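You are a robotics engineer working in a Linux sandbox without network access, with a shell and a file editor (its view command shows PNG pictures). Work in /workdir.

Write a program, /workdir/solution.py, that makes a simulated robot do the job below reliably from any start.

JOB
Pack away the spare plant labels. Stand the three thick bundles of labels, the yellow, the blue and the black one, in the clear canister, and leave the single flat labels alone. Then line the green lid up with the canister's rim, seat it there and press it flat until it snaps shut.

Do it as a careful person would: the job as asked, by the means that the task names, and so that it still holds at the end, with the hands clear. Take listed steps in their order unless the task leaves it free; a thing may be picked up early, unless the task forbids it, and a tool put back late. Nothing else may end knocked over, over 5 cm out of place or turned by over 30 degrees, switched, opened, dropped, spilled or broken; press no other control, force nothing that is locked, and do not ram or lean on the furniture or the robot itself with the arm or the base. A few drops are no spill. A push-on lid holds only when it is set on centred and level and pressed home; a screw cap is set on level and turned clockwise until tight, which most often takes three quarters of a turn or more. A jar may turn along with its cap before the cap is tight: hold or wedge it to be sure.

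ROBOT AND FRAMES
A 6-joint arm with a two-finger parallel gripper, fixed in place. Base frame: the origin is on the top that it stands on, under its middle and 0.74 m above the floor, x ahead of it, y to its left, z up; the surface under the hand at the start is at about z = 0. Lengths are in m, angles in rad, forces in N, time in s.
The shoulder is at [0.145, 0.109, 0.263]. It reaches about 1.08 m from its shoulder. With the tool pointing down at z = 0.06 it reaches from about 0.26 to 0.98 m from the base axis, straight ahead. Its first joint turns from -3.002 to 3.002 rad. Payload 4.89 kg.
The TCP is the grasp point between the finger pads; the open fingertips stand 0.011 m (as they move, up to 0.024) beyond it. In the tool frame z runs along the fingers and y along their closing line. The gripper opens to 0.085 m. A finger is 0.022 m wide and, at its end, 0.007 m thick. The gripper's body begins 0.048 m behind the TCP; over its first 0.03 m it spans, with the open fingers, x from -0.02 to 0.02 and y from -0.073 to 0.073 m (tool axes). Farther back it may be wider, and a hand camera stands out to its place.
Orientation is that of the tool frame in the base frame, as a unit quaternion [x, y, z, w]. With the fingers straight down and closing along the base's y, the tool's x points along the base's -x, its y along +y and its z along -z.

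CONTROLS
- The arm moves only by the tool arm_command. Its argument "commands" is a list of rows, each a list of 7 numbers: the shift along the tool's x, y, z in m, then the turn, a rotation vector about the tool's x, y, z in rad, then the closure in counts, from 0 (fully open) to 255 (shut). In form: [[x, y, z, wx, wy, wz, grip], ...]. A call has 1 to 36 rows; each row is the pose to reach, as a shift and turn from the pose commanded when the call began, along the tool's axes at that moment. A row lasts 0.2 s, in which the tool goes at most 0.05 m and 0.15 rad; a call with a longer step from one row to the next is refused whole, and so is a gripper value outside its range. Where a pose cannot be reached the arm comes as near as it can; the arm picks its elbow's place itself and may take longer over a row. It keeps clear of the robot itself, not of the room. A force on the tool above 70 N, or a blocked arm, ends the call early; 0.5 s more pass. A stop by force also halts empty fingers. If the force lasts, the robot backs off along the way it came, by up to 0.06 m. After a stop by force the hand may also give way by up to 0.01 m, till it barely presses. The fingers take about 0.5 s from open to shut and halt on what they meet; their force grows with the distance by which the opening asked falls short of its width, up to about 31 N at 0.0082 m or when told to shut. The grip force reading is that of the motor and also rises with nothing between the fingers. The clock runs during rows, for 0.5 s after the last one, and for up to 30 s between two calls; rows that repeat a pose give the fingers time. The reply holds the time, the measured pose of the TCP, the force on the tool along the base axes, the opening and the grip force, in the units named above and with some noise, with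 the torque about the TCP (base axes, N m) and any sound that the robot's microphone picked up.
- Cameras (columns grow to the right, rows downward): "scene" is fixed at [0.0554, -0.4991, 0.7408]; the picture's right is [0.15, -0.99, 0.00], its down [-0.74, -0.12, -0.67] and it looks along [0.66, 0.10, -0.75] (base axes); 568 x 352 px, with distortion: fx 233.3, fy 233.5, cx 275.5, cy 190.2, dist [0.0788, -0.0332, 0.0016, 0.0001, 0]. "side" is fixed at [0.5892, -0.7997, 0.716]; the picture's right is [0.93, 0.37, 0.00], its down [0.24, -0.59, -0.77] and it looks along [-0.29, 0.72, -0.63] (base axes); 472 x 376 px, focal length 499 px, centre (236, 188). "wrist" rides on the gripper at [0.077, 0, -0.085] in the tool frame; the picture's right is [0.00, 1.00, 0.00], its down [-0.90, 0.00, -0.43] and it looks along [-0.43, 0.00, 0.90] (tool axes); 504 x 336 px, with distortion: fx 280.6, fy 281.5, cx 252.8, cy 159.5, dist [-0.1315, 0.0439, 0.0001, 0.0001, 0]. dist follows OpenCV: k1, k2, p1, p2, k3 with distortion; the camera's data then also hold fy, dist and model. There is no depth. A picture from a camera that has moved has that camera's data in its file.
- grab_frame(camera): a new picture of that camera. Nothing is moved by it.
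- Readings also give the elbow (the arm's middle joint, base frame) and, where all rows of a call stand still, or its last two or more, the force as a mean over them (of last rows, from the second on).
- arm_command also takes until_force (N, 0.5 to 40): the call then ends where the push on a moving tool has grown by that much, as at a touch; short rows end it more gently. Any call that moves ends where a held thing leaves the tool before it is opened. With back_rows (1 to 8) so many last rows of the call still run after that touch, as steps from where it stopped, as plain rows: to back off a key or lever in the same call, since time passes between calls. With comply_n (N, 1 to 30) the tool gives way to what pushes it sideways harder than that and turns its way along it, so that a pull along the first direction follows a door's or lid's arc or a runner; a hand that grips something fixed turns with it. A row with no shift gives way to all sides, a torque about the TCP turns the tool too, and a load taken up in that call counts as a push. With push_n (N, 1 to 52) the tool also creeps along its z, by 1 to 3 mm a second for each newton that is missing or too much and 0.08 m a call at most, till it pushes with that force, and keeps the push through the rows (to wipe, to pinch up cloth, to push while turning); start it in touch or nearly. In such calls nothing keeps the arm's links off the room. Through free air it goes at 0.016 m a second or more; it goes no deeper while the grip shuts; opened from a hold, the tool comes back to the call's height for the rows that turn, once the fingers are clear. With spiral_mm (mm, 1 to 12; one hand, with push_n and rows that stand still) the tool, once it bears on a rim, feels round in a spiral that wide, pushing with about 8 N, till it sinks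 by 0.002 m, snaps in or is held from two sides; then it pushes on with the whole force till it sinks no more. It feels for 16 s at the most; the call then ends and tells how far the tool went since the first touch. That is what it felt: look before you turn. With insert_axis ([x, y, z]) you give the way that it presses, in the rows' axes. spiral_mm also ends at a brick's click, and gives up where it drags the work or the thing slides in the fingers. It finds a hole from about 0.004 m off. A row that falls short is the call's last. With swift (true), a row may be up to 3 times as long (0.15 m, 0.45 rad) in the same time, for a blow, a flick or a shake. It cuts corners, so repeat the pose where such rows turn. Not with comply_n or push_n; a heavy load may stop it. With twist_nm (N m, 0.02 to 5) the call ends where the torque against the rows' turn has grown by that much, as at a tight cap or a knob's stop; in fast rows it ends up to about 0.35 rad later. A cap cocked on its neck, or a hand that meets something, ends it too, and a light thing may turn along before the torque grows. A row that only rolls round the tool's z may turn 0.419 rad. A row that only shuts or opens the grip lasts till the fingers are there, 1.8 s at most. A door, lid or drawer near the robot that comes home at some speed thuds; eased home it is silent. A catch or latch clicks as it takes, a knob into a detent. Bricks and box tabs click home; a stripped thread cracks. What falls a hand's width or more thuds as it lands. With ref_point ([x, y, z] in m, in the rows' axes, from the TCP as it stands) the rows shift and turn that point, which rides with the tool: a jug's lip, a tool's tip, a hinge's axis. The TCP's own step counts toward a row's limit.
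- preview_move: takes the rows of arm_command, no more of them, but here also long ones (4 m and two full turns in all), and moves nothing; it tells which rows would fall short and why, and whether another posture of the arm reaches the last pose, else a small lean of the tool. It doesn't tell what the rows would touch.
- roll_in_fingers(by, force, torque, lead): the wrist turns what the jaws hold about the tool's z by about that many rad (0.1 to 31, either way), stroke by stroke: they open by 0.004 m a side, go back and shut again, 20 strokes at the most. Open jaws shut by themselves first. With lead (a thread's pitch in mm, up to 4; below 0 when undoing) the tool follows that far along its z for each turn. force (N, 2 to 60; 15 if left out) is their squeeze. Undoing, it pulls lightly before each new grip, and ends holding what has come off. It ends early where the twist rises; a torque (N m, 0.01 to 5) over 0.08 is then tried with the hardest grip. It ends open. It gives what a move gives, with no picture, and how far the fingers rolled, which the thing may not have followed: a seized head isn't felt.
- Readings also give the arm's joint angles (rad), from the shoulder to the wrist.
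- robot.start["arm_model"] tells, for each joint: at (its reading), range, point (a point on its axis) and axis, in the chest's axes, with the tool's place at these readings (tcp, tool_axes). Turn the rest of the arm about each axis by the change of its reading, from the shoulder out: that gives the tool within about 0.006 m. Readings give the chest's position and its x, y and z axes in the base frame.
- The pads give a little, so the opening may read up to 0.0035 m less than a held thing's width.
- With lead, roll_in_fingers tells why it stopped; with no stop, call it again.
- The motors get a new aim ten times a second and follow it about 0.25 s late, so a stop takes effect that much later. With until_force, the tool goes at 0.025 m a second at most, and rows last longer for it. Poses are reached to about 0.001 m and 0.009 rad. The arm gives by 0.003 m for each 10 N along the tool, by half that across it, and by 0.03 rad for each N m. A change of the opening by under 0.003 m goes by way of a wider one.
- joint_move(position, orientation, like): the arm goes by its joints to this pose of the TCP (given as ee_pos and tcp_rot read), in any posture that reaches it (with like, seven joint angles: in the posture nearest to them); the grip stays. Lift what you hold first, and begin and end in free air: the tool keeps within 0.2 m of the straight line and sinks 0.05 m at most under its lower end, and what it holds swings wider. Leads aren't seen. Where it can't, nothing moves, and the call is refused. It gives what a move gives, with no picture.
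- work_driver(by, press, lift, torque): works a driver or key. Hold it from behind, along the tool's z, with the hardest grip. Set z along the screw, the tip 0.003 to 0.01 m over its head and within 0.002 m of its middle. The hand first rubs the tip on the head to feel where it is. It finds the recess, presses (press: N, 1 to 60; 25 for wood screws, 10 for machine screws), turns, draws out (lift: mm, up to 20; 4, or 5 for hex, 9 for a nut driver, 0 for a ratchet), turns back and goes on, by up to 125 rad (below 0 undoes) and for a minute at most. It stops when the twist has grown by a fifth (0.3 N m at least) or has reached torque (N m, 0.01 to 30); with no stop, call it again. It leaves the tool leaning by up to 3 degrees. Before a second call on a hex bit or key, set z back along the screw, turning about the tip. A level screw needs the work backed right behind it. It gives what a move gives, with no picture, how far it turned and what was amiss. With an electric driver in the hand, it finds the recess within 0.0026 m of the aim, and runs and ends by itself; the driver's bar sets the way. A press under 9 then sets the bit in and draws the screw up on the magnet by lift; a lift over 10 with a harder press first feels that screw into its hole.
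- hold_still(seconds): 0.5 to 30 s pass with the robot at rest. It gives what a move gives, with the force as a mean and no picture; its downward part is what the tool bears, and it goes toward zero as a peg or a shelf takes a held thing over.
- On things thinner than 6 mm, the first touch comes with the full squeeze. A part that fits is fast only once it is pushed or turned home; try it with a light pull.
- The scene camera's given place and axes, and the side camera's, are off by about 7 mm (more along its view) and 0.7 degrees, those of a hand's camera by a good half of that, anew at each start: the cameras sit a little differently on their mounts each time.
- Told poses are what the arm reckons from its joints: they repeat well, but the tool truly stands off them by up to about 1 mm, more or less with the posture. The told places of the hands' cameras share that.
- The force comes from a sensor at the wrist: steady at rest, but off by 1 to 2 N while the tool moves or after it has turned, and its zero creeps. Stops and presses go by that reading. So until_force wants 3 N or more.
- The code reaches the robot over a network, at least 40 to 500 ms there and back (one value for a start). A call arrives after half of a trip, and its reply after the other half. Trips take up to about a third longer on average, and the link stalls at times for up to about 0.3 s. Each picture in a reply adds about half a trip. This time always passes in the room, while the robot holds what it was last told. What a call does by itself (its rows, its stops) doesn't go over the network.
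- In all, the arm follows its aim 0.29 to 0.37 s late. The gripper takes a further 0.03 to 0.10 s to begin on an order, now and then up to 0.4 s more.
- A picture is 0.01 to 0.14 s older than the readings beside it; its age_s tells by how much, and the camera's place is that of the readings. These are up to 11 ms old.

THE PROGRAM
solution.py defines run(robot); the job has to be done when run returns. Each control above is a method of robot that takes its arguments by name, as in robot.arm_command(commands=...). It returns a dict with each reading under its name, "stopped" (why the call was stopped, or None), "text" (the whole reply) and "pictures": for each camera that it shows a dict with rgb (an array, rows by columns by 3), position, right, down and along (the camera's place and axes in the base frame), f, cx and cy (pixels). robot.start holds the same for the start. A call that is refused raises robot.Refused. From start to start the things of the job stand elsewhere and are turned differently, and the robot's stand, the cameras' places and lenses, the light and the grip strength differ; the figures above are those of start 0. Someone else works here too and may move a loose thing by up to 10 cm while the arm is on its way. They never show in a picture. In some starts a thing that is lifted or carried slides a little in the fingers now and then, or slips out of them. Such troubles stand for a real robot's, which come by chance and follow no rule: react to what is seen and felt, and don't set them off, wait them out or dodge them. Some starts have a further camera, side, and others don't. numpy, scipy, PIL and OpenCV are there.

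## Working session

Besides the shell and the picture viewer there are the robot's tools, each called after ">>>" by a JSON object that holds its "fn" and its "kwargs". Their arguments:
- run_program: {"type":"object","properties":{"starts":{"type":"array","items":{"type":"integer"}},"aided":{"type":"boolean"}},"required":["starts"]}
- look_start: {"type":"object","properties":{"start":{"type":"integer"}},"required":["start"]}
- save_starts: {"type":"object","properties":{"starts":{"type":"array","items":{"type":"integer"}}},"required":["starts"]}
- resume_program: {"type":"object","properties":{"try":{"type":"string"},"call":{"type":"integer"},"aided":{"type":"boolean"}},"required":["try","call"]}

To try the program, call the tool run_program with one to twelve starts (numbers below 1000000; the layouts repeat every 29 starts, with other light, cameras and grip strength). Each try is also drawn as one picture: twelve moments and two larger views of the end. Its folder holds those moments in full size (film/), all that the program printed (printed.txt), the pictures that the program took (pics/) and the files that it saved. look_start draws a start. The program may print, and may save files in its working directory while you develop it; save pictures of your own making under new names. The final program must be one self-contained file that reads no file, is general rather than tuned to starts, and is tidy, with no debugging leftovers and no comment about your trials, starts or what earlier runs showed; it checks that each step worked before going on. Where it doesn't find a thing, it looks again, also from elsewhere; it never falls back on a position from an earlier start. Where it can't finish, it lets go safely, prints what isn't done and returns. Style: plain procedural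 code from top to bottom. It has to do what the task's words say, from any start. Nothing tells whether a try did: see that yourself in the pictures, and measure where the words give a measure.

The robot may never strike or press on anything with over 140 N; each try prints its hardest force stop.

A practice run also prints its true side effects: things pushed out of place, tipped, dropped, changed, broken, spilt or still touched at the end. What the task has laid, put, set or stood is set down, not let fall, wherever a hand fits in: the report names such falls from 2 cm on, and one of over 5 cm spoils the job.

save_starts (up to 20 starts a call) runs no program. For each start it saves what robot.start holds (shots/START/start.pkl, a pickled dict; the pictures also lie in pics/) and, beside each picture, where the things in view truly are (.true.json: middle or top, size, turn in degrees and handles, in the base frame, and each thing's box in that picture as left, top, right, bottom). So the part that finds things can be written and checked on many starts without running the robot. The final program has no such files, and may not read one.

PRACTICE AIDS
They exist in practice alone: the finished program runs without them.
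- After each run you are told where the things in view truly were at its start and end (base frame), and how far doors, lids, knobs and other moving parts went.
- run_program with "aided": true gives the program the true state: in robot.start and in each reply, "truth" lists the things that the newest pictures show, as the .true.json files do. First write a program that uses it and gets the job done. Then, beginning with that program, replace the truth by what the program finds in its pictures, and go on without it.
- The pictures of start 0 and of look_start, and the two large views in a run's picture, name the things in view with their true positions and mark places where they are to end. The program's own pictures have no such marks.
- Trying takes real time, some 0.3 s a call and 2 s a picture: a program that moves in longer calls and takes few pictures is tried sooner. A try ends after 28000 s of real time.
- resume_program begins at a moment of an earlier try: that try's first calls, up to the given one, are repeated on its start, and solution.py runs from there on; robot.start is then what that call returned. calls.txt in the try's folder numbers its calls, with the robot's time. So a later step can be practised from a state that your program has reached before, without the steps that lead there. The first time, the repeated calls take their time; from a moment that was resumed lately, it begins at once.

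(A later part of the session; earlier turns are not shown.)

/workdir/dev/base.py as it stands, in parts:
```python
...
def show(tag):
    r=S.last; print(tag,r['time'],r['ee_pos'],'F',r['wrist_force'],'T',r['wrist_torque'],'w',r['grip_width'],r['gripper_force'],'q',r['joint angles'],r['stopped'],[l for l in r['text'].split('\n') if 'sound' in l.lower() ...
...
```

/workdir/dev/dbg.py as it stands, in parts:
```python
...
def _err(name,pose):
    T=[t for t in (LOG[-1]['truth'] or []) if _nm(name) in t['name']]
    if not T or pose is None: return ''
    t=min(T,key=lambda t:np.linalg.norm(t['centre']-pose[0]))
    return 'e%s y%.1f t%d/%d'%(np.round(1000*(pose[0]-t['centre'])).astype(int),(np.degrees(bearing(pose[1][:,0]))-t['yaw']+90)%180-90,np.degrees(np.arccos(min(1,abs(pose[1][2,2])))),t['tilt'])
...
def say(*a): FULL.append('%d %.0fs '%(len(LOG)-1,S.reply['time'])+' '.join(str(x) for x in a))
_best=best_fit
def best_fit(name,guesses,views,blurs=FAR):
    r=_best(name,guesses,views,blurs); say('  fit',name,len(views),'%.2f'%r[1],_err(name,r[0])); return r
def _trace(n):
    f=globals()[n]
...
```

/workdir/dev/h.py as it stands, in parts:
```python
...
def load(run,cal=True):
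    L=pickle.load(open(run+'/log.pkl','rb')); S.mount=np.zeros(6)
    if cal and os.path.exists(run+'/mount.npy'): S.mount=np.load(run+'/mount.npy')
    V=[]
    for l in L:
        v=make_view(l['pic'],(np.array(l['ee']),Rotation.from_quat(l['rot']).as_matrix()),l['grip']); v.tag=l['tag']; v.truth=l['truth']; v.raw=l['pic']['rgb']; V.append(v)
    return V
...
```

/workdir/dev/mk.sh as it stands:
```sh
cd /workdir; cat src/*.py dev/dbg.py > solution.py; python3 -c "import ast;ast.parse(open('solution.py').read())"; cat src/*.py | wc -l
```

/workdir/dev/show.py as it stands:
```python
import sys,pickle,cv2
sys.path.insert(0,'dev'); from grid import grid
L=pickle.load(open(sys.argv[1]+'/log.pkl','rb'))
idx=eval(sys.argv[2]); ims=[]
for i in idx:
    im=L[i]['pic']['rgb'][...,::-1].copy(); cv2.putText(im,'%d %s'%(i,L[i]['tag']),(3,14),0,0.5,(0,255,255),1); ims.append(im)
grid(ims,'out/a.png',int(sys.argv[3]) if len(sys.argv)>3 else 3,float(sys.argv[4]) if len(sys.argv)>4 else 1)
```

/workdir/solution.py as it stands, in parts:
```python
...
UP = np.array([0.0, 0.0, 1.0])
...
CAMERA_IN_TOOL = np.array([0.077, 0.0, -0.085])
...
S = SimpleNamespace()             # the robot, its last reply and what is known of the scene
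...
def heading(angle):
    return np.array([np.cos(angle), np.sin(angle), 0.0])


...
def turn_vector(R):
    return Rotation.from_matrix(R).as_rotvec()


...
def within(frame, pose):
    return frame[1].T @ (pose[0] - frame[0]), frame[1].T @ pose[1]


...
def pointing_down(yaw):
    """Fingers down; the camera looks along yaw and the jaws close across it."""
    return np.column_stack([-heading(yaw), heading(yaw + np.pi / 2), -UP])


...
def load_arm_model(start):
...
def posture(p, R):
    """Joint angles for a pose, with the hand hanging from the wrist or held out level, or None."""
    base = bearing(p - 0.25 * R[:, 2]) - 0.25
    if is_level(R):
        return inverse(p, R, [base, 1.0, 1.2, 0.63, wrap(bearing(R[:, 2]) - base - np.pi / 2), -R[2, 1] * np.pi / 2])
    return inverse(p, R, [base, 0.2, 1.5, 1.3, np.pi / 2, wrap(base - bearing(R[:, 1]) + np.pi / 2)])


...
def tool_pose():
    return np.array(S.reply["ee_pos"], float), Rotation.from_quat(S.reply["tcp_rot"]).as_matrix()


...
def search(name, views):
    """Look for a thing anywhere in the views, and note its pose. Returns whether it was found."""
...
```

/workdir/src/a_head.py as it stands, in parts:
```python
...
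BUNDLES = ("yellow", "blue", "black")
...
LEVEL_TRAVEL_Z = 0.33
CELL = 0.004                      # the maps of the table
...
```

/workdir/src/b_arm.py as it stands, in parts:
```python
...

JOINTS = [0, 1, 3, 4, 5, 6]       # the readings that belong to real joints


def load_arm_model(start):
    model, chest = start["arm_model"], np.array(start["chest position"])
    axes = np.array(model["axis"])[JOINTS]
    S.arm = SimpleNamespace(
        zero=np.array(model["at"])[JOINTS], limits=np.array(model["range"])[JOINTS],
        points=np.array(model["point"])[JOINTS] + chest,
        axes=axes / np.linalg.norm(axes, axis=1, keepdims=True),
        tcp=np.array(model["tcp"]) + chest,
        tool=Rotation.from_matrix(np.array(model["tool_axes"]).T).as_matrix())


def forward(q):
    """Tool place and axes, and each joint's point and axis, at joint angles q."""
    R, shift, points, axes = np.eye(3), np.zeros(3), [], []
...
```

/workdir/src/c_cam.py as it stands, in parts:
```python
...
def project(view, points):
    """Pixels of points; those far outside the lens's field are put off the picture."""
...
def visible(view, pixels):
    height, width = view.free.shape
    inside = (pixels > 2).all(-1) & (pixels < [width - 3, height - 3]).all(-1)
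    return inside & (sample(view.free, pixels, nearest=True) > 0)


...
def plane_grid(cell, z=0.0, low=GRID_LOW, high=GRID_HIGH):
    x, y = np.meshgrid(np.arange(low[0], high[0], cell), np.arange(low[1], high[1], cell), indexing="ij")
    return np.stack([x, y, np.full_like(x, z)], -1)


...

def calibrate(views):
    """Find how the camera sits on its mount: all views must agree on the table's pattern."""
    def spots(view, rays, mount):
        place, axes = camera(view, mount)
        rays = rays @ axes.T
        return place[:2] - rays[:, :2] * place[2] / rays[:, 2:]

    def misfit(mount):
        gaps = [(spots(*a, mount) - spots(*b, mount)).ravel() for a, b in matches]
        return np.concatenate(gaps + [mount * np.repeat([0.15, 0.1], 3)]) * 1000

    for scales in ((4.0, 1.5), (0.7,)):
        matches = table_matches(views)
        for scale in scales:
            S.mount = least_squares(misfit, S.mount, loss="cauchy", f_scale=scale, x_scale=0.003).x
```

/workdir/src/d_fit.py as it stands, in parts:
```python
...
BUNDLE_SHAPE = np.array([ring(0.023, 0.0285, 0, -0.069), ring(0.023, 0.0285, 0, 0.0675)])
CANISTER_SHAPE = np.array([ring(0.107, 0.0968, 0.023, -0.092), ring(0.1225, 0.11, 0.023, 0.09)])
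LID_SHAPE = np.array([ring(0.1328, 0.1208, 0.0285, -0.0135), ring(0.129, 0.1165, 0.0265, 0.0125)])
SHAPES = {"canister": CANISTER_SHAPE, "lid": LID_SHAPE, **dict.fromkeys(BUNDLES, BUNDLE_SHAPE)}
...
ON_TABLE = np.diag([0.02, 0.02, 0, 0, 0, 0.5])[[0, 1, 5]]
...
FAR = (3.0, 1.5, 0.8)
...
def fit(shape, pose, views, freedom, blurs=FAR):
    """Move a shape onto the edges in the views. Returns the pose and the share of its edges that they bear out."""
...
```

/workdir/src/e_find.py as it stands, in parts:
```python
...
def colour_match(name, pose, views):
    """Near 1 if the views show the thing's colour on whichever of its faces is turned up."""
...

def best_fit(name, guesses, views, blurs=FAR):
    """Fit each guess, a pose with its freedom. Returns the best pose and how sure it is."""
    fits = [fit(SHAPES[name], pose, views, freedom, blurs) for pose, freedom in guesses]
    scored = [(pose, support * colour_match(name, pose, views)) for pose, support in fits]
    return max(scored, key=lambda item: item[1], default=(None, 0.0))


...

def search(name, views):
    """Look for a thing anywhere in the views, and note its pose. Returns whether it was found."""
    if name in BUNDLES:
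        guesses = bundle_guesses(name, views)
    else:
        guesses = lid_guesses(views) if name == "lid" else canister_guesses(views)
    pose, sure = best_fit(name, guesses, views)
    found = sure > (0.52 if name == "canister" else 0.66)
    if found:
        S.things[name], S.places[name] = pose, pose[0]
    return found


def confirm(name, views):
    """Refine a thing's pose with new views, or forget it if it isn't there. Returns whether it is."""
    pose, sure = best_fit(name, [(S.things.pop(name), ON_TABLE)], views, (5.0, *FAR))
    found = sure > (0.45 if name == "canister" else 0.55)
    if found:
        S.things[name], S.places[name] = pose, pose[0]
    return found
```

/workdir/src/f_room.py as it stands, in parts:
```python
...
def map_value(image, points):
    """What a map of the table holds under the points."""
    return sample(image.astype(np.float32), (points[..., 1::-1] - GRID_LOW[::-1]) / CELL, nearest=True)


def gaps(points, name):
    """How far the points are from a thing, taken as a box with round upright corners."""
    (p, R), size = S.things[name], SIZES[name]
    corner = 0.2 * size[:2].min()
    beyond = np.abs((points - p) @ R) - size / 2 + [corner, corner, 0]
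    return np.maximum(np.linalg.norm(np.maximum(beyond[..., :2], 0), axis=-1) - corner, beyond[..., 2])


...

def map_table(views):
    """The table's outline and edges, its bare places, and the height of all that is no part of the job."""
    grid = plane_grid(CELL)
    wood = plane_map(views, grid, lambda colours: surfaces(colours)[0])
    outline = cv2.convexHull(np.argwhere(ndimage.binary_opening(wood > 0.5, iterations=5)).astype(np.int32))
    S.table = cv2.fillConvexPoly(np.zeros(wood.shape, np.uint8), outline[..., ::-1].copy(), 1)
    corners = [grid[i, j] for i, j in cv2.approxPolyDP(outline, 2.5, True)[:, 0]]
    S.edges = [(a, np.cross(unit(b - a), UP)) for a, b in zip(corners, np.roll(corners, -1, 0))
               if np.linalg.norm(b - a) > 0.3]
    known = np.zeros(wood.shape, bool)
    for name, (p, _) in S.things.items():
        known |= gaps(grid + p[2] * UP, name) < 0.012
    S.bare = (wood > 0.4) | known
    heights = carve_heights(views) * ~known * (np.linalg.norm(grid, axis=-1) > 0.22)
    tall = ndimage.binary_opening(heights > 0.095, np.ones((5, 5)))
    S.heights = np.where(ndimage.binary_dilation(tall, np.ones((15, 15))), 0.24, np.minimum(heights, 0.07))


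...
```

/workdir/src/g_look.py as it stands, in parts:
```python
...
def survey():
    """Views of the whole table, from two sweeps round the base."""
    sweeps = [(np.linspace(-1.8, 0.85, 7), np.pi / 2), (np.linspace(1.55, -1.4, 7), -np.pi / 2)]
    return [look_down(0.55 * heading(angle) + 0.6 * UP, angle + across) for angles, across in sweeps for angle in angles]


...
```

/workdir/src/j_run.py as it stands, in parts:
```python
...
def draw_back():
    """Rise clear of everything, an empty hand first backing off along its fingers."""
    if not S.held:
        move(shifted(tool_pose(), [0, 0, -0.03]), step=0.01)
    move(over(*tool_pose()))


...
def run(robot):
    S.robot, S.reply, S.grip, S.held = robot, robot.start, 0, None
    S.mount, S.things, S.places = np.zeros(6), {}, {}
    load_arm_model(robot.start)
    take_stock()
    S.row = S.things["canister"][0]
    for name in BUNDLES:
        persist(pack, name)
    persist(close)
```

View /workdir/runs/032_start1/film.png

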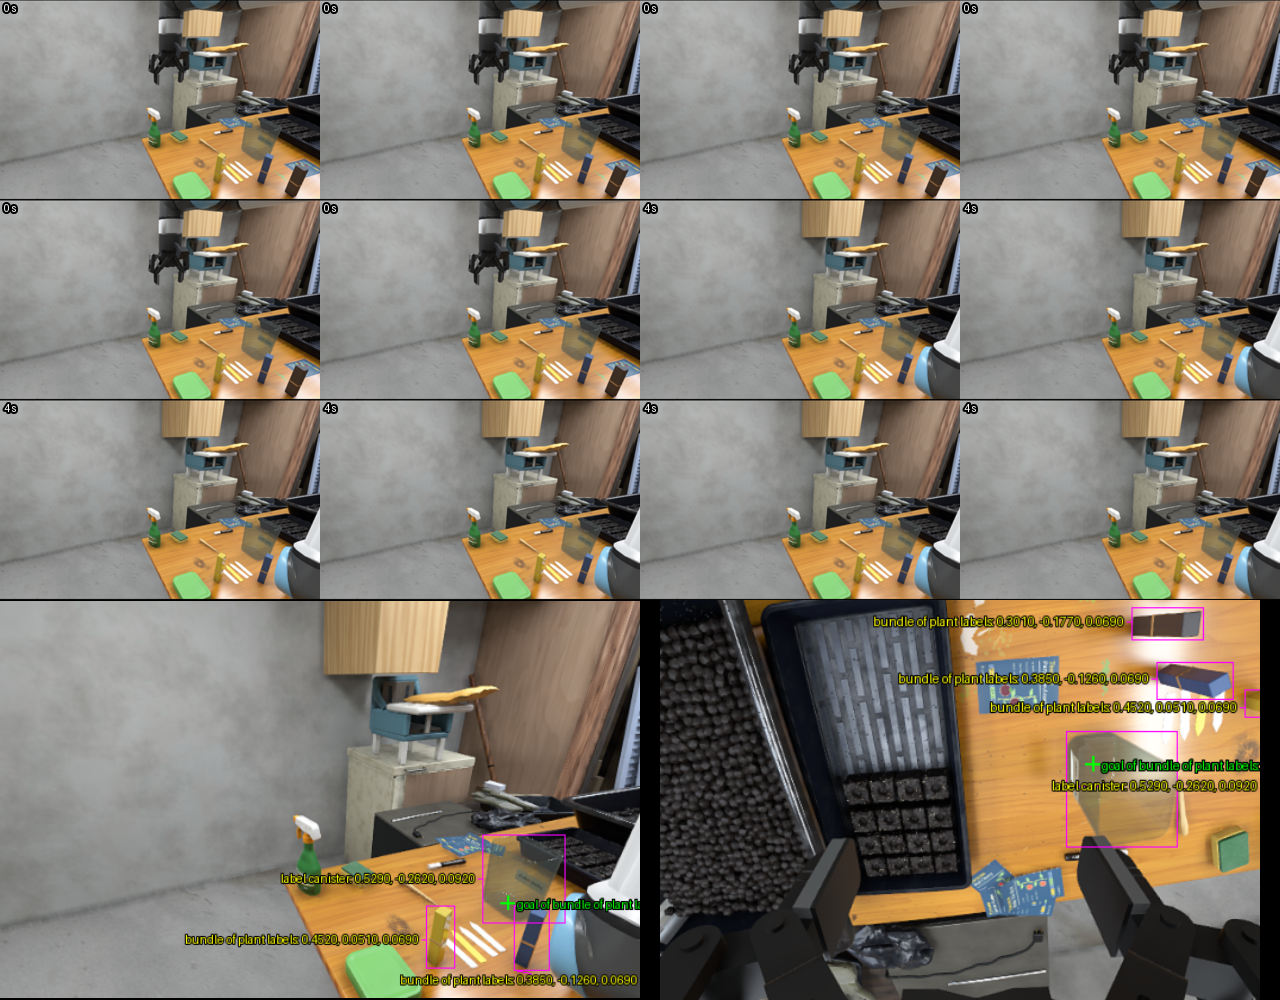

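```bash
cd /workdir; python3 dev/show.py runs/025_start3 "[0,10,9,1]" 2 1.2; python3 - <<'E'
import pickle,numpy as np,glob
np.set_printoptions(suppress=True,linewidth=200,precision=3)
for s in range(0,40):
    st=pickle.load(open('shots/%d/start.pkl'%s,'rb'))
    print(s,np.array(st['pictures']['scene']['position']), end=' | ')
    if s%3==2: print()
E
```

```text
0 [ 0.055 -0.499  0.741] | 1 [0.057 0.497 0.584] | 2 [ 0.403 -0.648  0.739] | 
3 [0.403 0.493 0.583] | 4 [0.227 0.497 0.583] | 5 [0.225 0.645 0.743] | 
6 [ 0.401 -0.645  0.74 ] | 7 [0.226 0.645 0.584] | 8 [ 0.221 -0.646  0.74 ] | 
9 [ 0.054 -0.497  0.74 ] | 10 [0.403 0.494 0.742] | 11 [0.22  0.492 0.584] | 
12 [0.221 0.493 0.583] | 13 [0.397 0.494 0.743] | 14 [0.218 0.643 0.744] | 
15 [ 0.219 -0.644  0.741] | 16 [0.401 0.492 0.585] | 17 [ 0.052 -0.496  0.74 ] | 
18 [0.403 0.493 0.585] | 19 [0.403 0.493 0.583] | 20 [ 0.052 -0.645  0.741] | 
21 [ 0.396 -0.497  0.74 ] | 22 [0.4   0.493 0.583] | 23 [ 0.224 -0.643  0.585] | 
24 [0.221 0.643 0.744] | 25 [ 0.052 -0.646  0.74 ] | 26 [0.402 0.644 0.742] | 
27 [0.397 0.643 0.585] | 28 [ 0.219 -0.645  0.741] | 29 [0.4   0.642 0.585] | 
30 [0.226 0.647 0.582] | 31 [ 0.398 -0.499  0.739] | 32 [ 0.053 -0.647  0.74 ] | 
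33 [0.398 0.644 0.582] | 34 [ 0.394 -0.646  0.738] | 35 [ 0.402 -0.645  0.741] | 
36 [0.226 0.648 0.742] | 37 [ 0.224 -0.644  0.582] | 38 [0.402 0.494 0.582] | 
39 [0.22  0.492 0.744] | 
```

View /workdir/out/a.png

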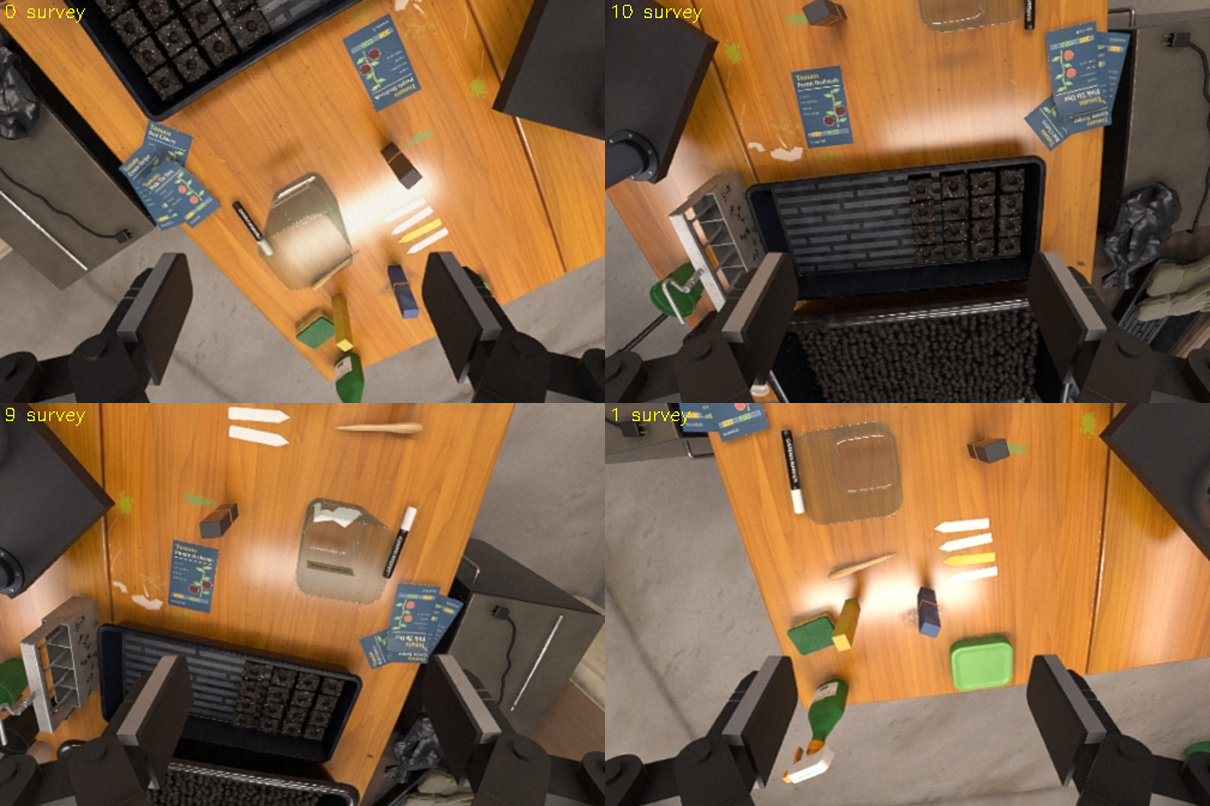

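View /workdir/start0/pics/000_side.png

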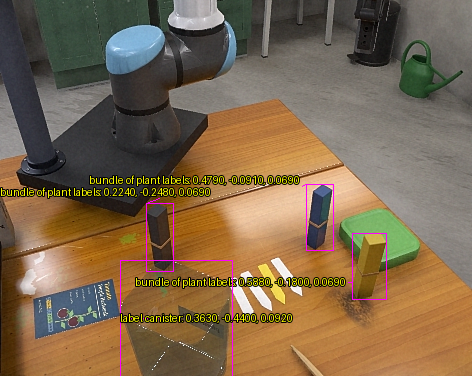

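```bash
cd /workdir; cat > dev/x1.py <<'E'


def run(robot):
    S.robot, S.reply, S.grip, S.held = robot, robot.start, 0, None
    load_arm_model(robot.start)
    here=tool_pose()
    for sign,azs in ((1,[-0.5,-1.0,-1.3,-1.4,-1.5,-1.6,-1.7,-1.8,-1.9,-2.0]),):
        rows=[]
        for a in azs:
            R=pointing_down(a+sign*np.pi/2); p=0.55*heading(a)+0.6*UP-R@CAMERA_IN_TOOL
            q,Q=within(here,(p,R)); rows.append([*map(float,q),*map(float,turn_vector(Q)),0])
        print(robot.preview_move(commands=rows)['text'][:500])
E
cat src/*.py dev/x1.py > solution.py
```

```text
(no output)
```

>>> {"fn": "run_program", "kwargs": {"starts": [1,0]}}

```text
start 1: the program ran to its end; ended at 0 s after 1 calls; force stops 0; side effects: none; picture: runs/033_start1/film.png
truly, at the start (base frame, m): bundle of plant labels middle [0.452, 0.051, 0.069], turned 21.0 degrees; label canister middle [0.529, -0.262, 0.092], turned -1.0 degrees; bundle of plant labels middle [0.301, -0.177, 0.069], turned 88.0 degrees; bundle of plant labels middle [0.385, -0.126, 0.069], turned -156.0 degrees; plant mister trigger middle [0.829, 0.235, 0.18], turned to -0.0 degrees (shut 0.0, open 20.0); plant mister middle [0.8, 0.225, 0.112], turned -160.0 degrees; canister lid middle [0.45, 0.19, 0.014], turned 180.0 degrees
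truly, at the end (base frame, m): bundle of plant labels middle [0.452, 0.051, 0.069], turned 21.0 degrees; label canister middle [0.529, -0.262, 0.092], turned -1.0 degrees; bundle of plant labels middle [0.301, -0.177, 0.069], turned 88.0 degrees; bundle of plant labels middle [0.385, -0.126, 0.069], turned -156.0 degrees; plant mister trigger middle [0.829, 0.235, 0.18], turned to -0.0 degrees (shut 0.0, open 20.0); plant mister middle [0.8, 0.225, 0.112], turned -160.0 degrees; canister lid middle [0.45, 0.19, 0.014], turned 180.0 degrees
truly, parts that move: plant mister trigger turns from 0 (shut) to 20 (open) degrees: -0 at the start, -0 to -0 on the way, -0 at the end
would fall short: row 8, 9, 10 (row 8: the arm would meet the robot's body; short by 0.006 m and 0.017 rad; no clear posture reaches the last pose from here; it does with the tool turned by [0.209, 0.471, 0.0] rad about the base axes)

start 0: the program ran to its end; ended at 0 s after 1 calls; force stops 0; side effects: none; picture: runs/033_start0/film.png
truly, at the start (base frame, m): bundle of plant labels middle [0.588, -0.18, 0.069], turned -57.0 degrees; label canister middle [0.363, -0.44, 0.092], turned 174.0 degrees; bundle of plant labels middle [0.224, -0.248, 0.069], turned 169.0 degrees; bundle of plant labels middle [0.479, -0.091, 0.069], turned 156.0 degrees
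truly, at the end (base frame, m): bundle of plant labels middle [0.588, -0.18, 0.069], turned -57.0 degrees; label canister middle [0.363, -0.44, 0.092], turned 174.0 degrees; bundle of plant labels middle [0.224, -0.248, 0.069], turned 169.0 degrees; bundle of plant labels middle [0.479, -0.091, 0.069], turned 156.0 degrees
would fall short: row 8, 9, 10 (row 8: the arm would meet the robot's body; short by 0.006 m and 0.017 rad; no clear posture reaches the last pose from here; it does with the tool turned by [0.209, 0.471, 0.0] rad about the base axes)
```

```bash
cd /workdir; cat > dev/x1.py <<'E'


def run(robot):
    import re
    S.robot, S.reply, S.grip, S.held = robot, robot.start, 0, None
    load_arm_model(robot.start)
    here=tool_pose()
    for r,z in ((0.3,0.15),(0.3,0.4),(0.55,0.1),(0.8,0.15),(0.75,0.4)):
      for sg in (-1,1):
        rows=[];qs=[]
        azs=sg*np.r_[0,0.5,1.0,np.arange(1.2,2.4,0.1)]
        for a in azs:
            R=pointing_down(a); p=r*heading(a)+z*UP
            q,Q=within(here,(p,R)); rows.append([*map(float,q),*map(float,turn_vector(Q)),0]); qs.append(posture(p,R))
        t=robot.preview_move(commands=rows)['text']
        m=re.search(r'row (\d+)',t)
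        print(r,z,sg,(np.round(qs[int(m.group(1))-1],2) if qs[int(m.group(1))-1] is not None else None,t[t.find('('):][:50]) if m else t[:40])
E
cat src/*.py dev/x1.py > solution.py
```

```text
(no output)
```

>>> {"fn": "run_program", "kwargs": {"starts": [1], "aided": true}}

```text
start 1: the program ran to its end; ended at 1 s after 10 calls; force stops 0; side effects: none; picture: runs/034_start1/film.png
truly, at the start (base frame, m): bundle of plant labels middle [0.452, 0.051, 0.069], turned 21.0 degrees; label canister middle [0.529, -0.262, 0.092], turned -1.0 degrees; bundle of plant labels middle [0.301, -0.177, 0.069], turned 88.0 degrees; bundle of plant labels middle [0.385, -0.126, 0.069], turned -156.0 degrees; plant mister trigger middle [0.829, 0.235, 0.18], turned to -0.0 degrees (shut 0.0, open 20.0); plant mister middle [0.8, 0.225, 0.112], turned -160.0 degrees; canister lid middle [0.45, 0.19, 0.014], turned 180.0 degrees
truly, at the end (base frame, m): bundle of plant labels middle [0.452, 0.051, 0.069], turned 21.0 degrees; label canister middle [0.529, -0.262, 0.092], turned -1.0 degrees; bundle of plant labels middle [0.301, -0.177, 0.069], turned 88.0 degrees; bundle of plant labels middle [0.385, -0.126, 0.069], turned -156.0 degrees; plant mister trigger middle [0.829, 0.235, 0.18], turned to -0.0 degrees (shut 0.0, open 20.0); plant mister middle [0.8, 0.225, 0.112], turned -160.0 degrees; canister lid middle [0.45, 0.19, 0.014], turned 180.0 degrees
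truly, parts that move: plant mister trigger turns from 0 (shut) to 20 (open) degrees: -0 at the start, -0 to -0 on the way, -0 at the end
0.3 0.15 -1 (array([-2.07, -0.26,  2.63,  2.37,  1.57, -0.67]), "(row 6: the arm would meet the robot's body; short")
0.3 0.15 1 (array([ 0.67, -0.36,  2.68,  2.33,  1.57, -0.33]), "(row 3: the arm would meet the robot's body; short")
0.3 0.4 -1 (array([-2.07, -0.57,  2.08,  1.52,  1.57, -0.67]), "(row 6: the arm would meet the robot's body; short")
0.3 0.4 1 (array([ 0.67, -0.64,  2.11,  1.47,  1.57, -0.33]), "(row 3: the arm would meet the robot's body; short")
0.55 0.1 -1 (array([-1.95,  0.46,  1.99,  2.45,  1.57, -0.35]), "(row 8: the arm would meet the robot's body; short")
0.55 0.1 1 every row is in reach
0.8 0.15 -1 every row is in reach
0.8 0.15 1 every row is in reach
0.75 0.4 -1 (array([-2.05,  0.67,  0.78,  1.45,  1.57, -0.25]), "(row 10: the arm would meet the robot's body; shor")
0.75 0.4 1 every row is in reach
```

```bash
cd /workdir; python3 - <<'E'
import re
def sub(f,a,b):
    s=open(f).read(); assert s.count(a)==1,(f,a,s.count(a)); open(f,'w').write(s.replace(a,b))
sub('src/b_arm.py','''JOINTS = [0, 1, 3, 4, 5, 6]       # the readings that belong to real joints
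''','''JOINTS = [0, 1, 3, 4, 5, 6]       # the readings that belong to real joints
POST = -1.9                       # the first joint's angle where the arm meets the post on its stand
''')
sub('src/b_arm.py','''.as_matrix())


def forward''','''.as_matrix())
    S.arm.limits[0, 0] = POST


def forward''')
sub('src/g_look.py','np.linspace(-1.8, 0.85, 7)','np.linspace(-1.6, 0.85, 7)')
sub('src/g_look.py','np.linspace(1.55, -1.4, 7)','np.linspace(1.55, -1.3, 7)')
E
cat > dev/ed.py <<'E'
def sub(f,a,b):
    f='/workdir/src/'+[x for x in __import__('os').listdir('/workdir/src') if x.startswith(f)][0] if '/' not in f else f
    s=open(f).read(); assert s.count(a)==1,(f,a,s.count(a)); open(f,'w').write(s.replace(a,b))
E
sh dev/mk.sh
```

```text
1233
```

>>> {"fn": "run_program", "kwargs": {"starts": [1], "aided": true}}

```text
start 1: the program ran to its end; ended at 292 s after 170 calls; force stops 0; side effects: none; picture: runs/035_start1/film.png
truly, at the start (base frame, m): bundle of plant labels middle [0.452, 0.051, 0.069], turned 21.0 degrees; label canister middle [0.529, -0.262, 0.092], turned -1.0 degrees; bundle of plant labels middle [0.301, -0.177, 0.069], turned 88.0 degrees; bundle of plant labels middle [0.385, -0.126, 0.069], turned -156.0 degrees; plant mister trigger middle [0.829, 0.235, 0.18], turned to -0.0 degrees (shut 0.0, open 20.0); plant mister middle [0.8, 0.225, 0.112], turned -160.0 degrees; canister lid middle [0.45, 0.19, 0.014], turned 180.0 degrees
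truly, at the end (base frame, m): bundle of plant labels middle [0.529, -0.233, 0.073], turned -90.0 degrees; label canister middle [0.529, -0.262, 0.092], turned -1.0 degrees; bundle of plant labels middle [0.529, -0.292, 0.073], turned 89.0 degrees; bundle of plant labels middle [0.528, -0.264, 0.073], turned 89.0 degrees
truly, parts that move: plant mister trigger turns from 0 (shut) to 20 (open) degrees: -0 at the start, -0 to -0 on the way, -0 at the end; soil blocker plunger slides from 0 (shut) to 53 (open) mm: -0 at the start, -0 to -0 on the way, -0 at the end
the black bundle is not where it was; trying again
a pose is out of reach; trying again
a pose is out of reach; trying again
a pose is out of reach; trying again
a pose is out of reach; trying again
a pose is out of reach; trying again
a pose is out of reach; trying again
a pose is out of reach; trying again
a pose is out of reach; trying again
a pose is out of reach; trying again
a pose is out of reach; trying again
a pose is out of reach; trying again
a pose is out of reach; trying again
a pose is out of reach; trying again
ception occurred:

Traceback (most recent call last):
  File "solution.py", line 1275, in run
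    try: _run(robot)
         ~~~~^^^^^^^
  File "solution.py", line 1232, in run
    persist(pack, name)
    ~~~~~~~^^^^^^^^^^^^
  File "solution.py", line 1221, in persist
    draw_back()
    ~~~~~~~~~^^
  File "solution.py", line 1209, in draw_back
    move(shifted(tool_pose(), [0, 0, -0.03]), step=0.01)
    ~~~~^^^^^^^^^^^^^^^^^^^^^^^^^^^^^^^^^^^^^^^^^^^^^^^^
  File "solution.py", line 218, in move
    return follow(path(poses, step), **options)
  File "solution.py", line 202, in follow
    raise Trouble(stopped or "the arm fell short of a pose")
<run_path>.Trouble: the arm fell short of a pose
```

```bash
cd /workdir; cat runs/035_start1/trace.txt
```

```text
-1 0s take_stock
13 54s   fit canister 14 0.72 e[ 0 -1  0] y0.2 t0/0
13 54s   fit lid 14 0.77 
16 82s   fit canister 17 0.72 e[ 0 -1  0] y-0.0 t0/0
16 82s   fit lid 17 0.78 e[-1 -1 -2] y0.0 t0/0
16 82s   fit yellow 17 0.84 e[ 0 -1  0] y0.2 t0/0
16 82s   fit blue 17 0.84 e[0 0 0] y-0.3 t0/0
16 82s   fit black 17 0.82 e[0 0 0] y0.0 t0/0
16 82s pick_bundle yellow
17 105s   fit yellow 1 0.81 e[0 0 0] y-0.5 t0/0
18 109s   fit yellow 1 0.75 e[0 0 0] y-0.4 t0/0
18 113s put_in_canister
19 119s   fit canister 1 0.67 e[0 0 0] y0.4 t0/0
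20 138s   fit canister 1 0.64 e[-1  0  0] y-0.2 t0/0
20 138s   fit yellow 1 0.79 e[ 0 -1  0] y-0.3 t0/0
20 138s pick_bundle blue
21 148s   fit blue 1 0.86 e[0 0 0] y0.3 t0/0
22 152s   fit blue 1 0.86 e[0 0 0] y0.5 t0/0
22 155s put_in_canister
23 163s   fit canister 1 0.67 e[ 0 -1  0] y0.1 t0/0
24 181s   fit canister 1 0.57 e[ 0 -1  0] y-0.5 t0/0
24 181s   fit yellow 1 0.83 e[ 0 -1  0] y-0.2 t0/0
24 181s   fit blue 1 0.56 e[-1 -1  0] y-0.4 t0/0
24 181s pick_bundle black
25 189s   fit black 1 0.84 e[-1 -1  0] y0.1 t0/0
26 193s   fit black 1 0.85 e[-1 -1  0] y-0.0 t0/0
26 197s put_in_canister
27 203s   fit canister 1 0.66 e[-1  0  0] y0.4 t0/0
28 220s   fit canister 1 0.55 e[0 0 0] y0.2 t0/0
28 220s   fit yellow 1 0.79 e[ 0 -1  0] y-0.3 t0/0
28 220s   fit blue 1 0.61 e[ 0 -1  0] y-0.3 t0/0
28 220s   fit black 1 0.34 e[-1  4  0] y0.0 t0/0
31 235s   fit black 3 0.89 e[-842  179  -57] y88.7 t89/0
31 235s pick_bundle black
32 250s   fit black 1 0.09 e[-833  195  -57] y-89.7 t89/0
32 250s   TROUBLE the black bundle is not where it was
```

```bash
cd /workdir; python3 dev/show.py runs/035_start1 "[24,28,29,30,31,32]" 3 0.85
```

```text
(no output)
```

View /workdir/out/a.png

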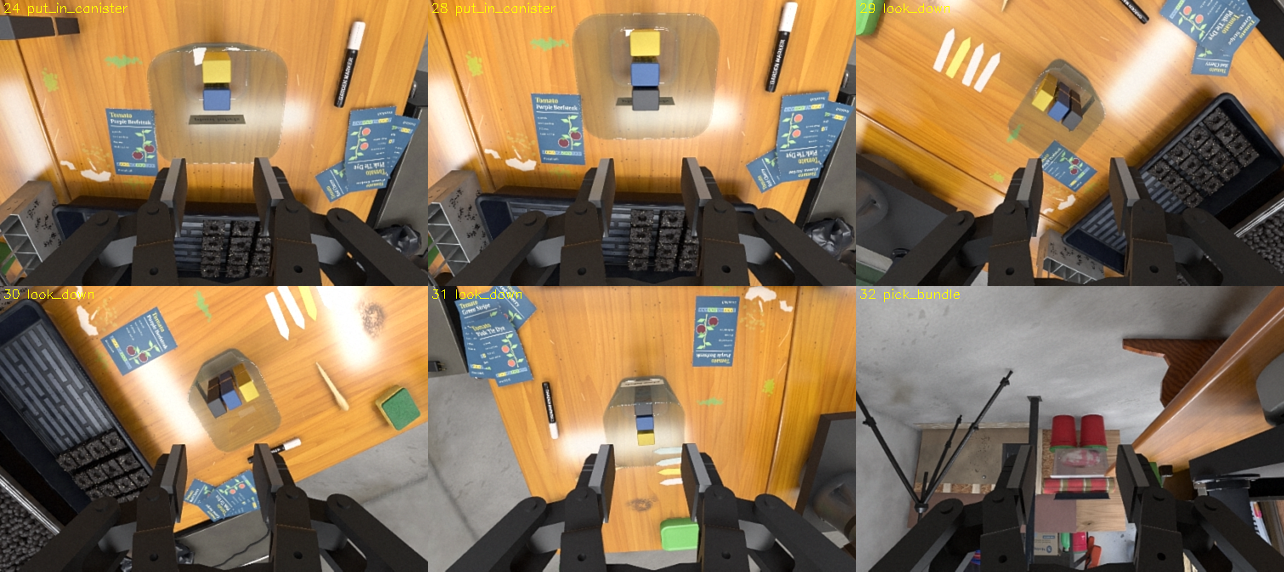

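```bash
cd /workdir; python3 - <<'E'
exec(open('dev/ed.py').read())
sub('d_','''CANISTER_SHAPE =''','''BUNDLE_TOP = BUNDLE_SHAPE[[1, 1]]
CANISTER_SHAPE =''')
sub('e_','''def best_fit(name, guesses, views, blurs=FAR):
    """Fit each guess, a pose with its freedom. Returns the best pose and how sure it is."""
    fits = [fit(SHAPES[name], pose, views, freedom, blurs) for pose, freedom in guesses]
    scored = [(pose, support * colour_match(name, pose, views)) for pose, support in fits]
    return max(scored, key=lambda item: item[1], default=(None, 0.0))
''','''def rate(name, pose, freedom, views, blurs=FAR):
    """Fit a guess at a thing's pose. Returns the pose and how sure it is.

    Of a bundle in the canister only the top can be relied on to show."""
    hidden = name in BUNDLES and "canister" in S.things and gaps(pose[0], "canister") < 0
    pose, support = fit(BUNDLE_TOP if hidden else SHAPES[name], pose, views, freedom, blurs)
    return pose, support * colour_match(name, pose, views)
''')
sub('e_','''def search(name, views):''','''def could_be(point, views):
    """Whether a place is on the table, off the robot's stand and shown by more than one view."""
    shown = sum(visible(view, project(view, point[None]))[0] for view in views)
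    return shown > 1 and np.hypot(*point[:2]) > 0.2 and map_value(S.table, point[None])[0] > 0


def is_lookalike(name, pose, sure):
    """Whether the first views showed the same there, while the thing itself was elsewhere."""
    if name not in S.first_places or np.linalg.norm(pose[0] - S.first_places[name]) < 0.03:
        return False
    return rate(name, pose, 0.1 * ON_TABLE, S.first_views)[1] > sure - 0.2


def search(name, views):''')
sub('e_','''    pose, sure = best_fit(name, guesses, views)
    found = sure > (0.52 if name == "canister" else 0.66)
    if found:
        S.things[name], S.places[name] = pose, pose[0]
    return found
''','''    rated = [rate(name, pose, freedom, views) for pose, freedom in guesses if could_be(pose[0], views)]
    for pose, sure in sorted(rated, key=lambda item: -item[1]):
        if sure > (0.52 if name == "canister" else 0.62) and not is_lookalike(name, pose, sure):
            S.things[name], S.places[name] = pose, pose[0]
            return True
    return False
''')
sub('e_','''best_fit(name, [(S.things.pop(name), ON_TABLE)], views, (5.0, *FAR))''','''rate(name, S.things.pop(name), ON_TABLE, views, (5.0, *FAR))''')
sub('f_','''def map_table(views):
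    """The table's outline and edges, its bare places, and the height of all that is no part of the job."""
''','''def map_table(views):
    """The table's outline, its edges with their outward directions, and its bare places."""
''')
sub('f_','''    known = np.zeros(wood.shape, bool)
''','''    S.bare = wood > 0.4


def map_clutter(views):
    """The height of all that is no part of the job."""
    grid, known = plane_grid(CELL), np.zeros(S.table.shape, bool)
''')
sub('f_','''    S.bare = (wood > 0.4) | known
''','''    S.bare |= known
''')
sub('g_','''    calibrate(views)
    for name in ("canister", "lid"):''','''    calibrate(views)
    map_table(views)
    for name in ("canister", "lid"):''')
sub('g_','''    calibrate(views)
    for name in ("canister", "lid", *BUNDLES):
        search(name, views)
    map_table(views)
''','''    calibrate(views)
    map_table(views)
    for name in ("canister", "lid", *BUNDLES):
        search(name, views)
    map_clutter(views)
    S.first_views, S.first_places = views, dict(S.places)
''')
sub('j_','S.mount, S.things, S.places = np.zeros(6), {}, {}','S.mount, S.things, S.places, S.first_places = np.zeros(6), {}, {}, {}')
sub('j_','''    if not S.held:
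        move''','''    if not S.held and tool_pose()[0][2] < LEVEL_TRAVEL_Z - 0.02:
        move''')
sub('/workdir/dev/dbg.py','''_best=best_fit
def best_fit(name,guesses,views,blurs=FAR):
    r=_best(name,guesses,views,blurs); say('  fit',name,len(views),'%.2f'%r[1],_err(name,r[0])); return r
''','''_rate=rate; RATED=[]
def rate(name,*a,**k):
    r=_rate(name,*a,**k); RATED.append(r); return r
_search=search; _confirm=confirm
def search(name,views):
    del RATED[:]; r=_search(name,views)
    best=sorted(RATED,key=lambda x:-x[1]); rival=[x[1] for x in best if np.linalg.norm(x[0][0]-best[0][0][0])>0.03]
    say('  search',name,len(views),r,'%.2f/%.2f'%(best[0][1] if best else 0,rival[0] if rival else 0),np.round(S.things[name][0],3) if r else '',_err(name,S.things[name]) if r else ''); return r
def confirm(name,views):
    r=_confirm(name,views); say('  confirm',name,'%.2f'%RATED[-1][1],_err(name,RATED[-1][0]),'' if r else 'LOST'); return r
''')
E
sh dev/mk.sh; grep -n "best_fit" src/*.py; head -c 0 /dev/null; grep -n "" runs/035_start1/calls.txt | sed -n 120,150p
```

```text
1258
120:120 212.6 s arm_command
121:121 215.0 s arm_command
122:122 216.8 s arm_command
123:123 219.5 s arm_command
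124:124 220.5 s arm_command
125:125 220.6 s grab_frame
126:126 222.6 s arm_command
127:127 224.8 s joint_move
128:128 225.8 s arm_command
129:129 225.9 s grab_frame
130:130 229.4 s joint_move
131:131 230.5 s arm_command
132:132 230.6 s grab_frame
133:133 234.0 s joint_move
134:134 235.1 s arm_command
135:135 235.2 s grab_frame
136:136 237.5 s arm_command
137:137 239.4 s joint_move
138:138 241.3 s joint_move
139:139 243.4 s joint_move
140:140 245.3 s joint_move
141:141 248.5 s arm_command
142:142 249.6 s arm_command
143:143 249.7 s grab_frame
144:144 251.6 s arm_command
145:145 254.6 s arm_command
146:146 256.3 s arm_command
147:147 257.5 s arm_command
148:148 259.1 s arm_command
149:149 260.4 s arm_command
150:150 262.0 s arm_command
```

>>> {"fn": "run_program", "kwargs": {"starts": [1], "aided": true}}

```text
start 1: the program ran to its end; ended at 368 s after 204 calls; force stops 0; side effects: none; picture: runs/036_start1/film.png
truly, at the start (base frame, m): bundle of plant labels middle [0.452, 0.051, 0.069], turned 21.0 degrees; label canister middle [0.529, -0.262, 0.092], turned -1.0 degrees; bundle of plant labels middle [0.301, -0.177, 0.069], turned 88.0 degrees; bundle of plant labels middle [0.385, -0.126, 0.069], turned -156.0 degrees; plant mister trigger middle [0.829, 0.235, 0.18], turned to -0.0 degrees (shut 0.0, open 20.0); plant mister middle [0.8, 0.225, 0.112], turned -160.0 degrees; canister lid middle [0.45, 0.19, 0.014], turned 180.0 degrees
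truly, at the end (base frame, m): bundle of plant labels middle [0.53, -0.231, 0.073], turned -92.0 degrees; label canister middle [0.529, -0.26, 0.092], turned -2.0 degrees; bundle of plant labels middle [0.529, -0.289, 0.073], turned 89.0 degrees; bundle of plant labels middle [0.529, -0.262, 0.073], turned 88.0 degrees; canister lid middle [0.529, -0.26, 0.179], turned -1.0 degrees; plant label middle [0.47, -0.115, 0.001], turned 178.0 degrees; plant label middle [0.466, -0.082, 0.001], turned -175.0 degrees; garden marker middle [0.745, -0.257, 0.009], turned 176.0 degrees; seed packet middle [0.371, -0.388, 0.001], turned -4.0 degrees; marker cap middle [0.749, -0.203, 0.01], turned 176.0 degrees; plant label middle [0.462, -0.049, 0.001], turned 178.0 degrees; wooden dibber middle [0.66, -0.067, 0.007], turned -96.0 degrees; plant label middle [0.458, -0.016, 0.001], turned -177.0 degrees; soil block middle [0.518, -0.556, 0.026], turned 176.0 degrees; soil block middle [0.578, -0.56, 0.026], turned 175.0 degrees; soil block middle [0.631, -0.564, 0.026], turned 177.0 degrees
truly, parts that move: plant mister trigger turns from 0 (shut) to 20 (open) degrees: -0 at the start, -0 to -0 on the way, -0 at the end; soil blocker plunger slides from 0 (shut) to 53 (open) mm: -0 at the start, -0 to -0 on the way, -0 at the end
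stopped in row 3: the held thing left the tool; the commanded pose is now the measured one; trying again
stopped in row 3: the held thing left the tool; the commanded pose is now the measured one; trying again
```

```bash
cd /workdir; cat runs/036_start1/trace.txt | tail -50
```

```text
19 120s   confirm canister 0.64 e[ 0 -1  0] y-0.1 t0/0 
20 138s   confirm canister 0.64 e[0 0 0] y-0.3 t0/0 
20 138s   confirm yellow 0.86 e[0 0 0] y0.4 t0/0 
20 138s pick_bundle blue
21 148s   confirm blue 0.86 e[-1  0  0] y0.4 t0/0 
22 152s   confirm blue 0.86 e[0 0 0] y0.4 t0/0 
22 155s put_in_canister
23 163s   confirm canister 0.67 e[ 0 -1  0] y0.1 t0/0 
24 181s   confirm canister 0.63 e[0 0 0] y-0.3 t0/0 
24 181s   confirm yellow 0.93 e[ 0 -1  0] y0.1 t0/0 
24 181s   confirm blue 0.82 e[-1 -1  0] y-0.1 t0/0 
24 181s pick_bundle black
25 190s   confirm black 0.87 e[-1 -1  0] y0.2 t0/0 
26 193s   confirm black 0.85 e[-1 -1  0] y0.1 t0/0 
26 197s put_in_canister
27 203s   confirm canister 0.64 e[0 0 0] y0.6 t0/0 
28 221s   confirm canister 0.47 e[0 0 0] y0.3 t0/0 
28 221s   confirm yellow 0.84 e[-1 -1  0] y-0.3 t0/0 
28 221s   confirm blue 0.75 e[-1 -1  0] y-0.1 t0/0 
28 221s   confirm black 0.80 e[ 0 -1  0] y0.3 t0/0 
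28 221s fetch_lid 1
28 221s slide_lid
29 234s   confirm lid 0.68 e[-1 -4 -2] y-0.3 t0/0 
29 243s   TROUBLE stopped in row 3: the held thing left the tool; the commanded pose is now the measured one
29 243s   TROUBLE stopped in row 3: the held thing left the tool; the commanded pose is now the measured one
29 248s fetch_lid 1
29 248s slide_lid
30 255s   confirm lid 0.65 e[ 0 -5 -1] y-0.2 t0/0 
30 262s   TROUBLE stopped in row 3: the held thing left the tool; the commanded pose is now the measured one
30 262s   TROUBLE stopped in row 3: the held thing left the tool; the commanded pose is now the measured one
30 268s fetch_lid 1
30 268s slide_lid
31 275s   confirm lid 0.68 e[ 0 -5 -1] y-0.2 t0/0 
32 284s   confirm lid 0.72 e[-1 -1 -1] y0.1 t0/0 
33 297s see_lid_edge_on
33 297s   lid [0.3913 0.2568 0.0145] e[-1  3  1] y0.8 t0/0
33 302s lay_lid 1
34 313s measure_hold
34 313s   hold [ 0. -1. 67.] e[ 0 -1 -1] y1.6 t1/0
35 327s see_lid_edge_on
35 327s   lid [ 0.5293 -0.2835  0.1773] e[ 0  0 -1] y1.7 t0/0
35 327s   can from the side 0.56 e[1 4 0] y2.0 t0/0
35 327s   on rim [-21.   -0.5  -6.7] [0.1 0.8 0.4] [([0.53, -0.261, 0.092], -2.0, 0), ([0.529, -0.283, 0.178], -2.0, 0)]
35 327s seat_lid 1
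36 349s see_lid_edge_on
36 349s   lid [ 0.5316 -0.2571  0.1821] e[3 2 2] y0.0 t2/0
36 349s   on rim [ 5.3 -2.5 -1.9] [-0.3 -2.5 -0.3] [([0.529, -0.26, 0.092], -2.0, 0), ([0.529, -0.259, 0.18], -1.0, 0)]
36 349s press_lid
37 360s   confirm lid 0.75 e[-1 -1  2] y-0.4 t2/0 
37 368s   -> True
```

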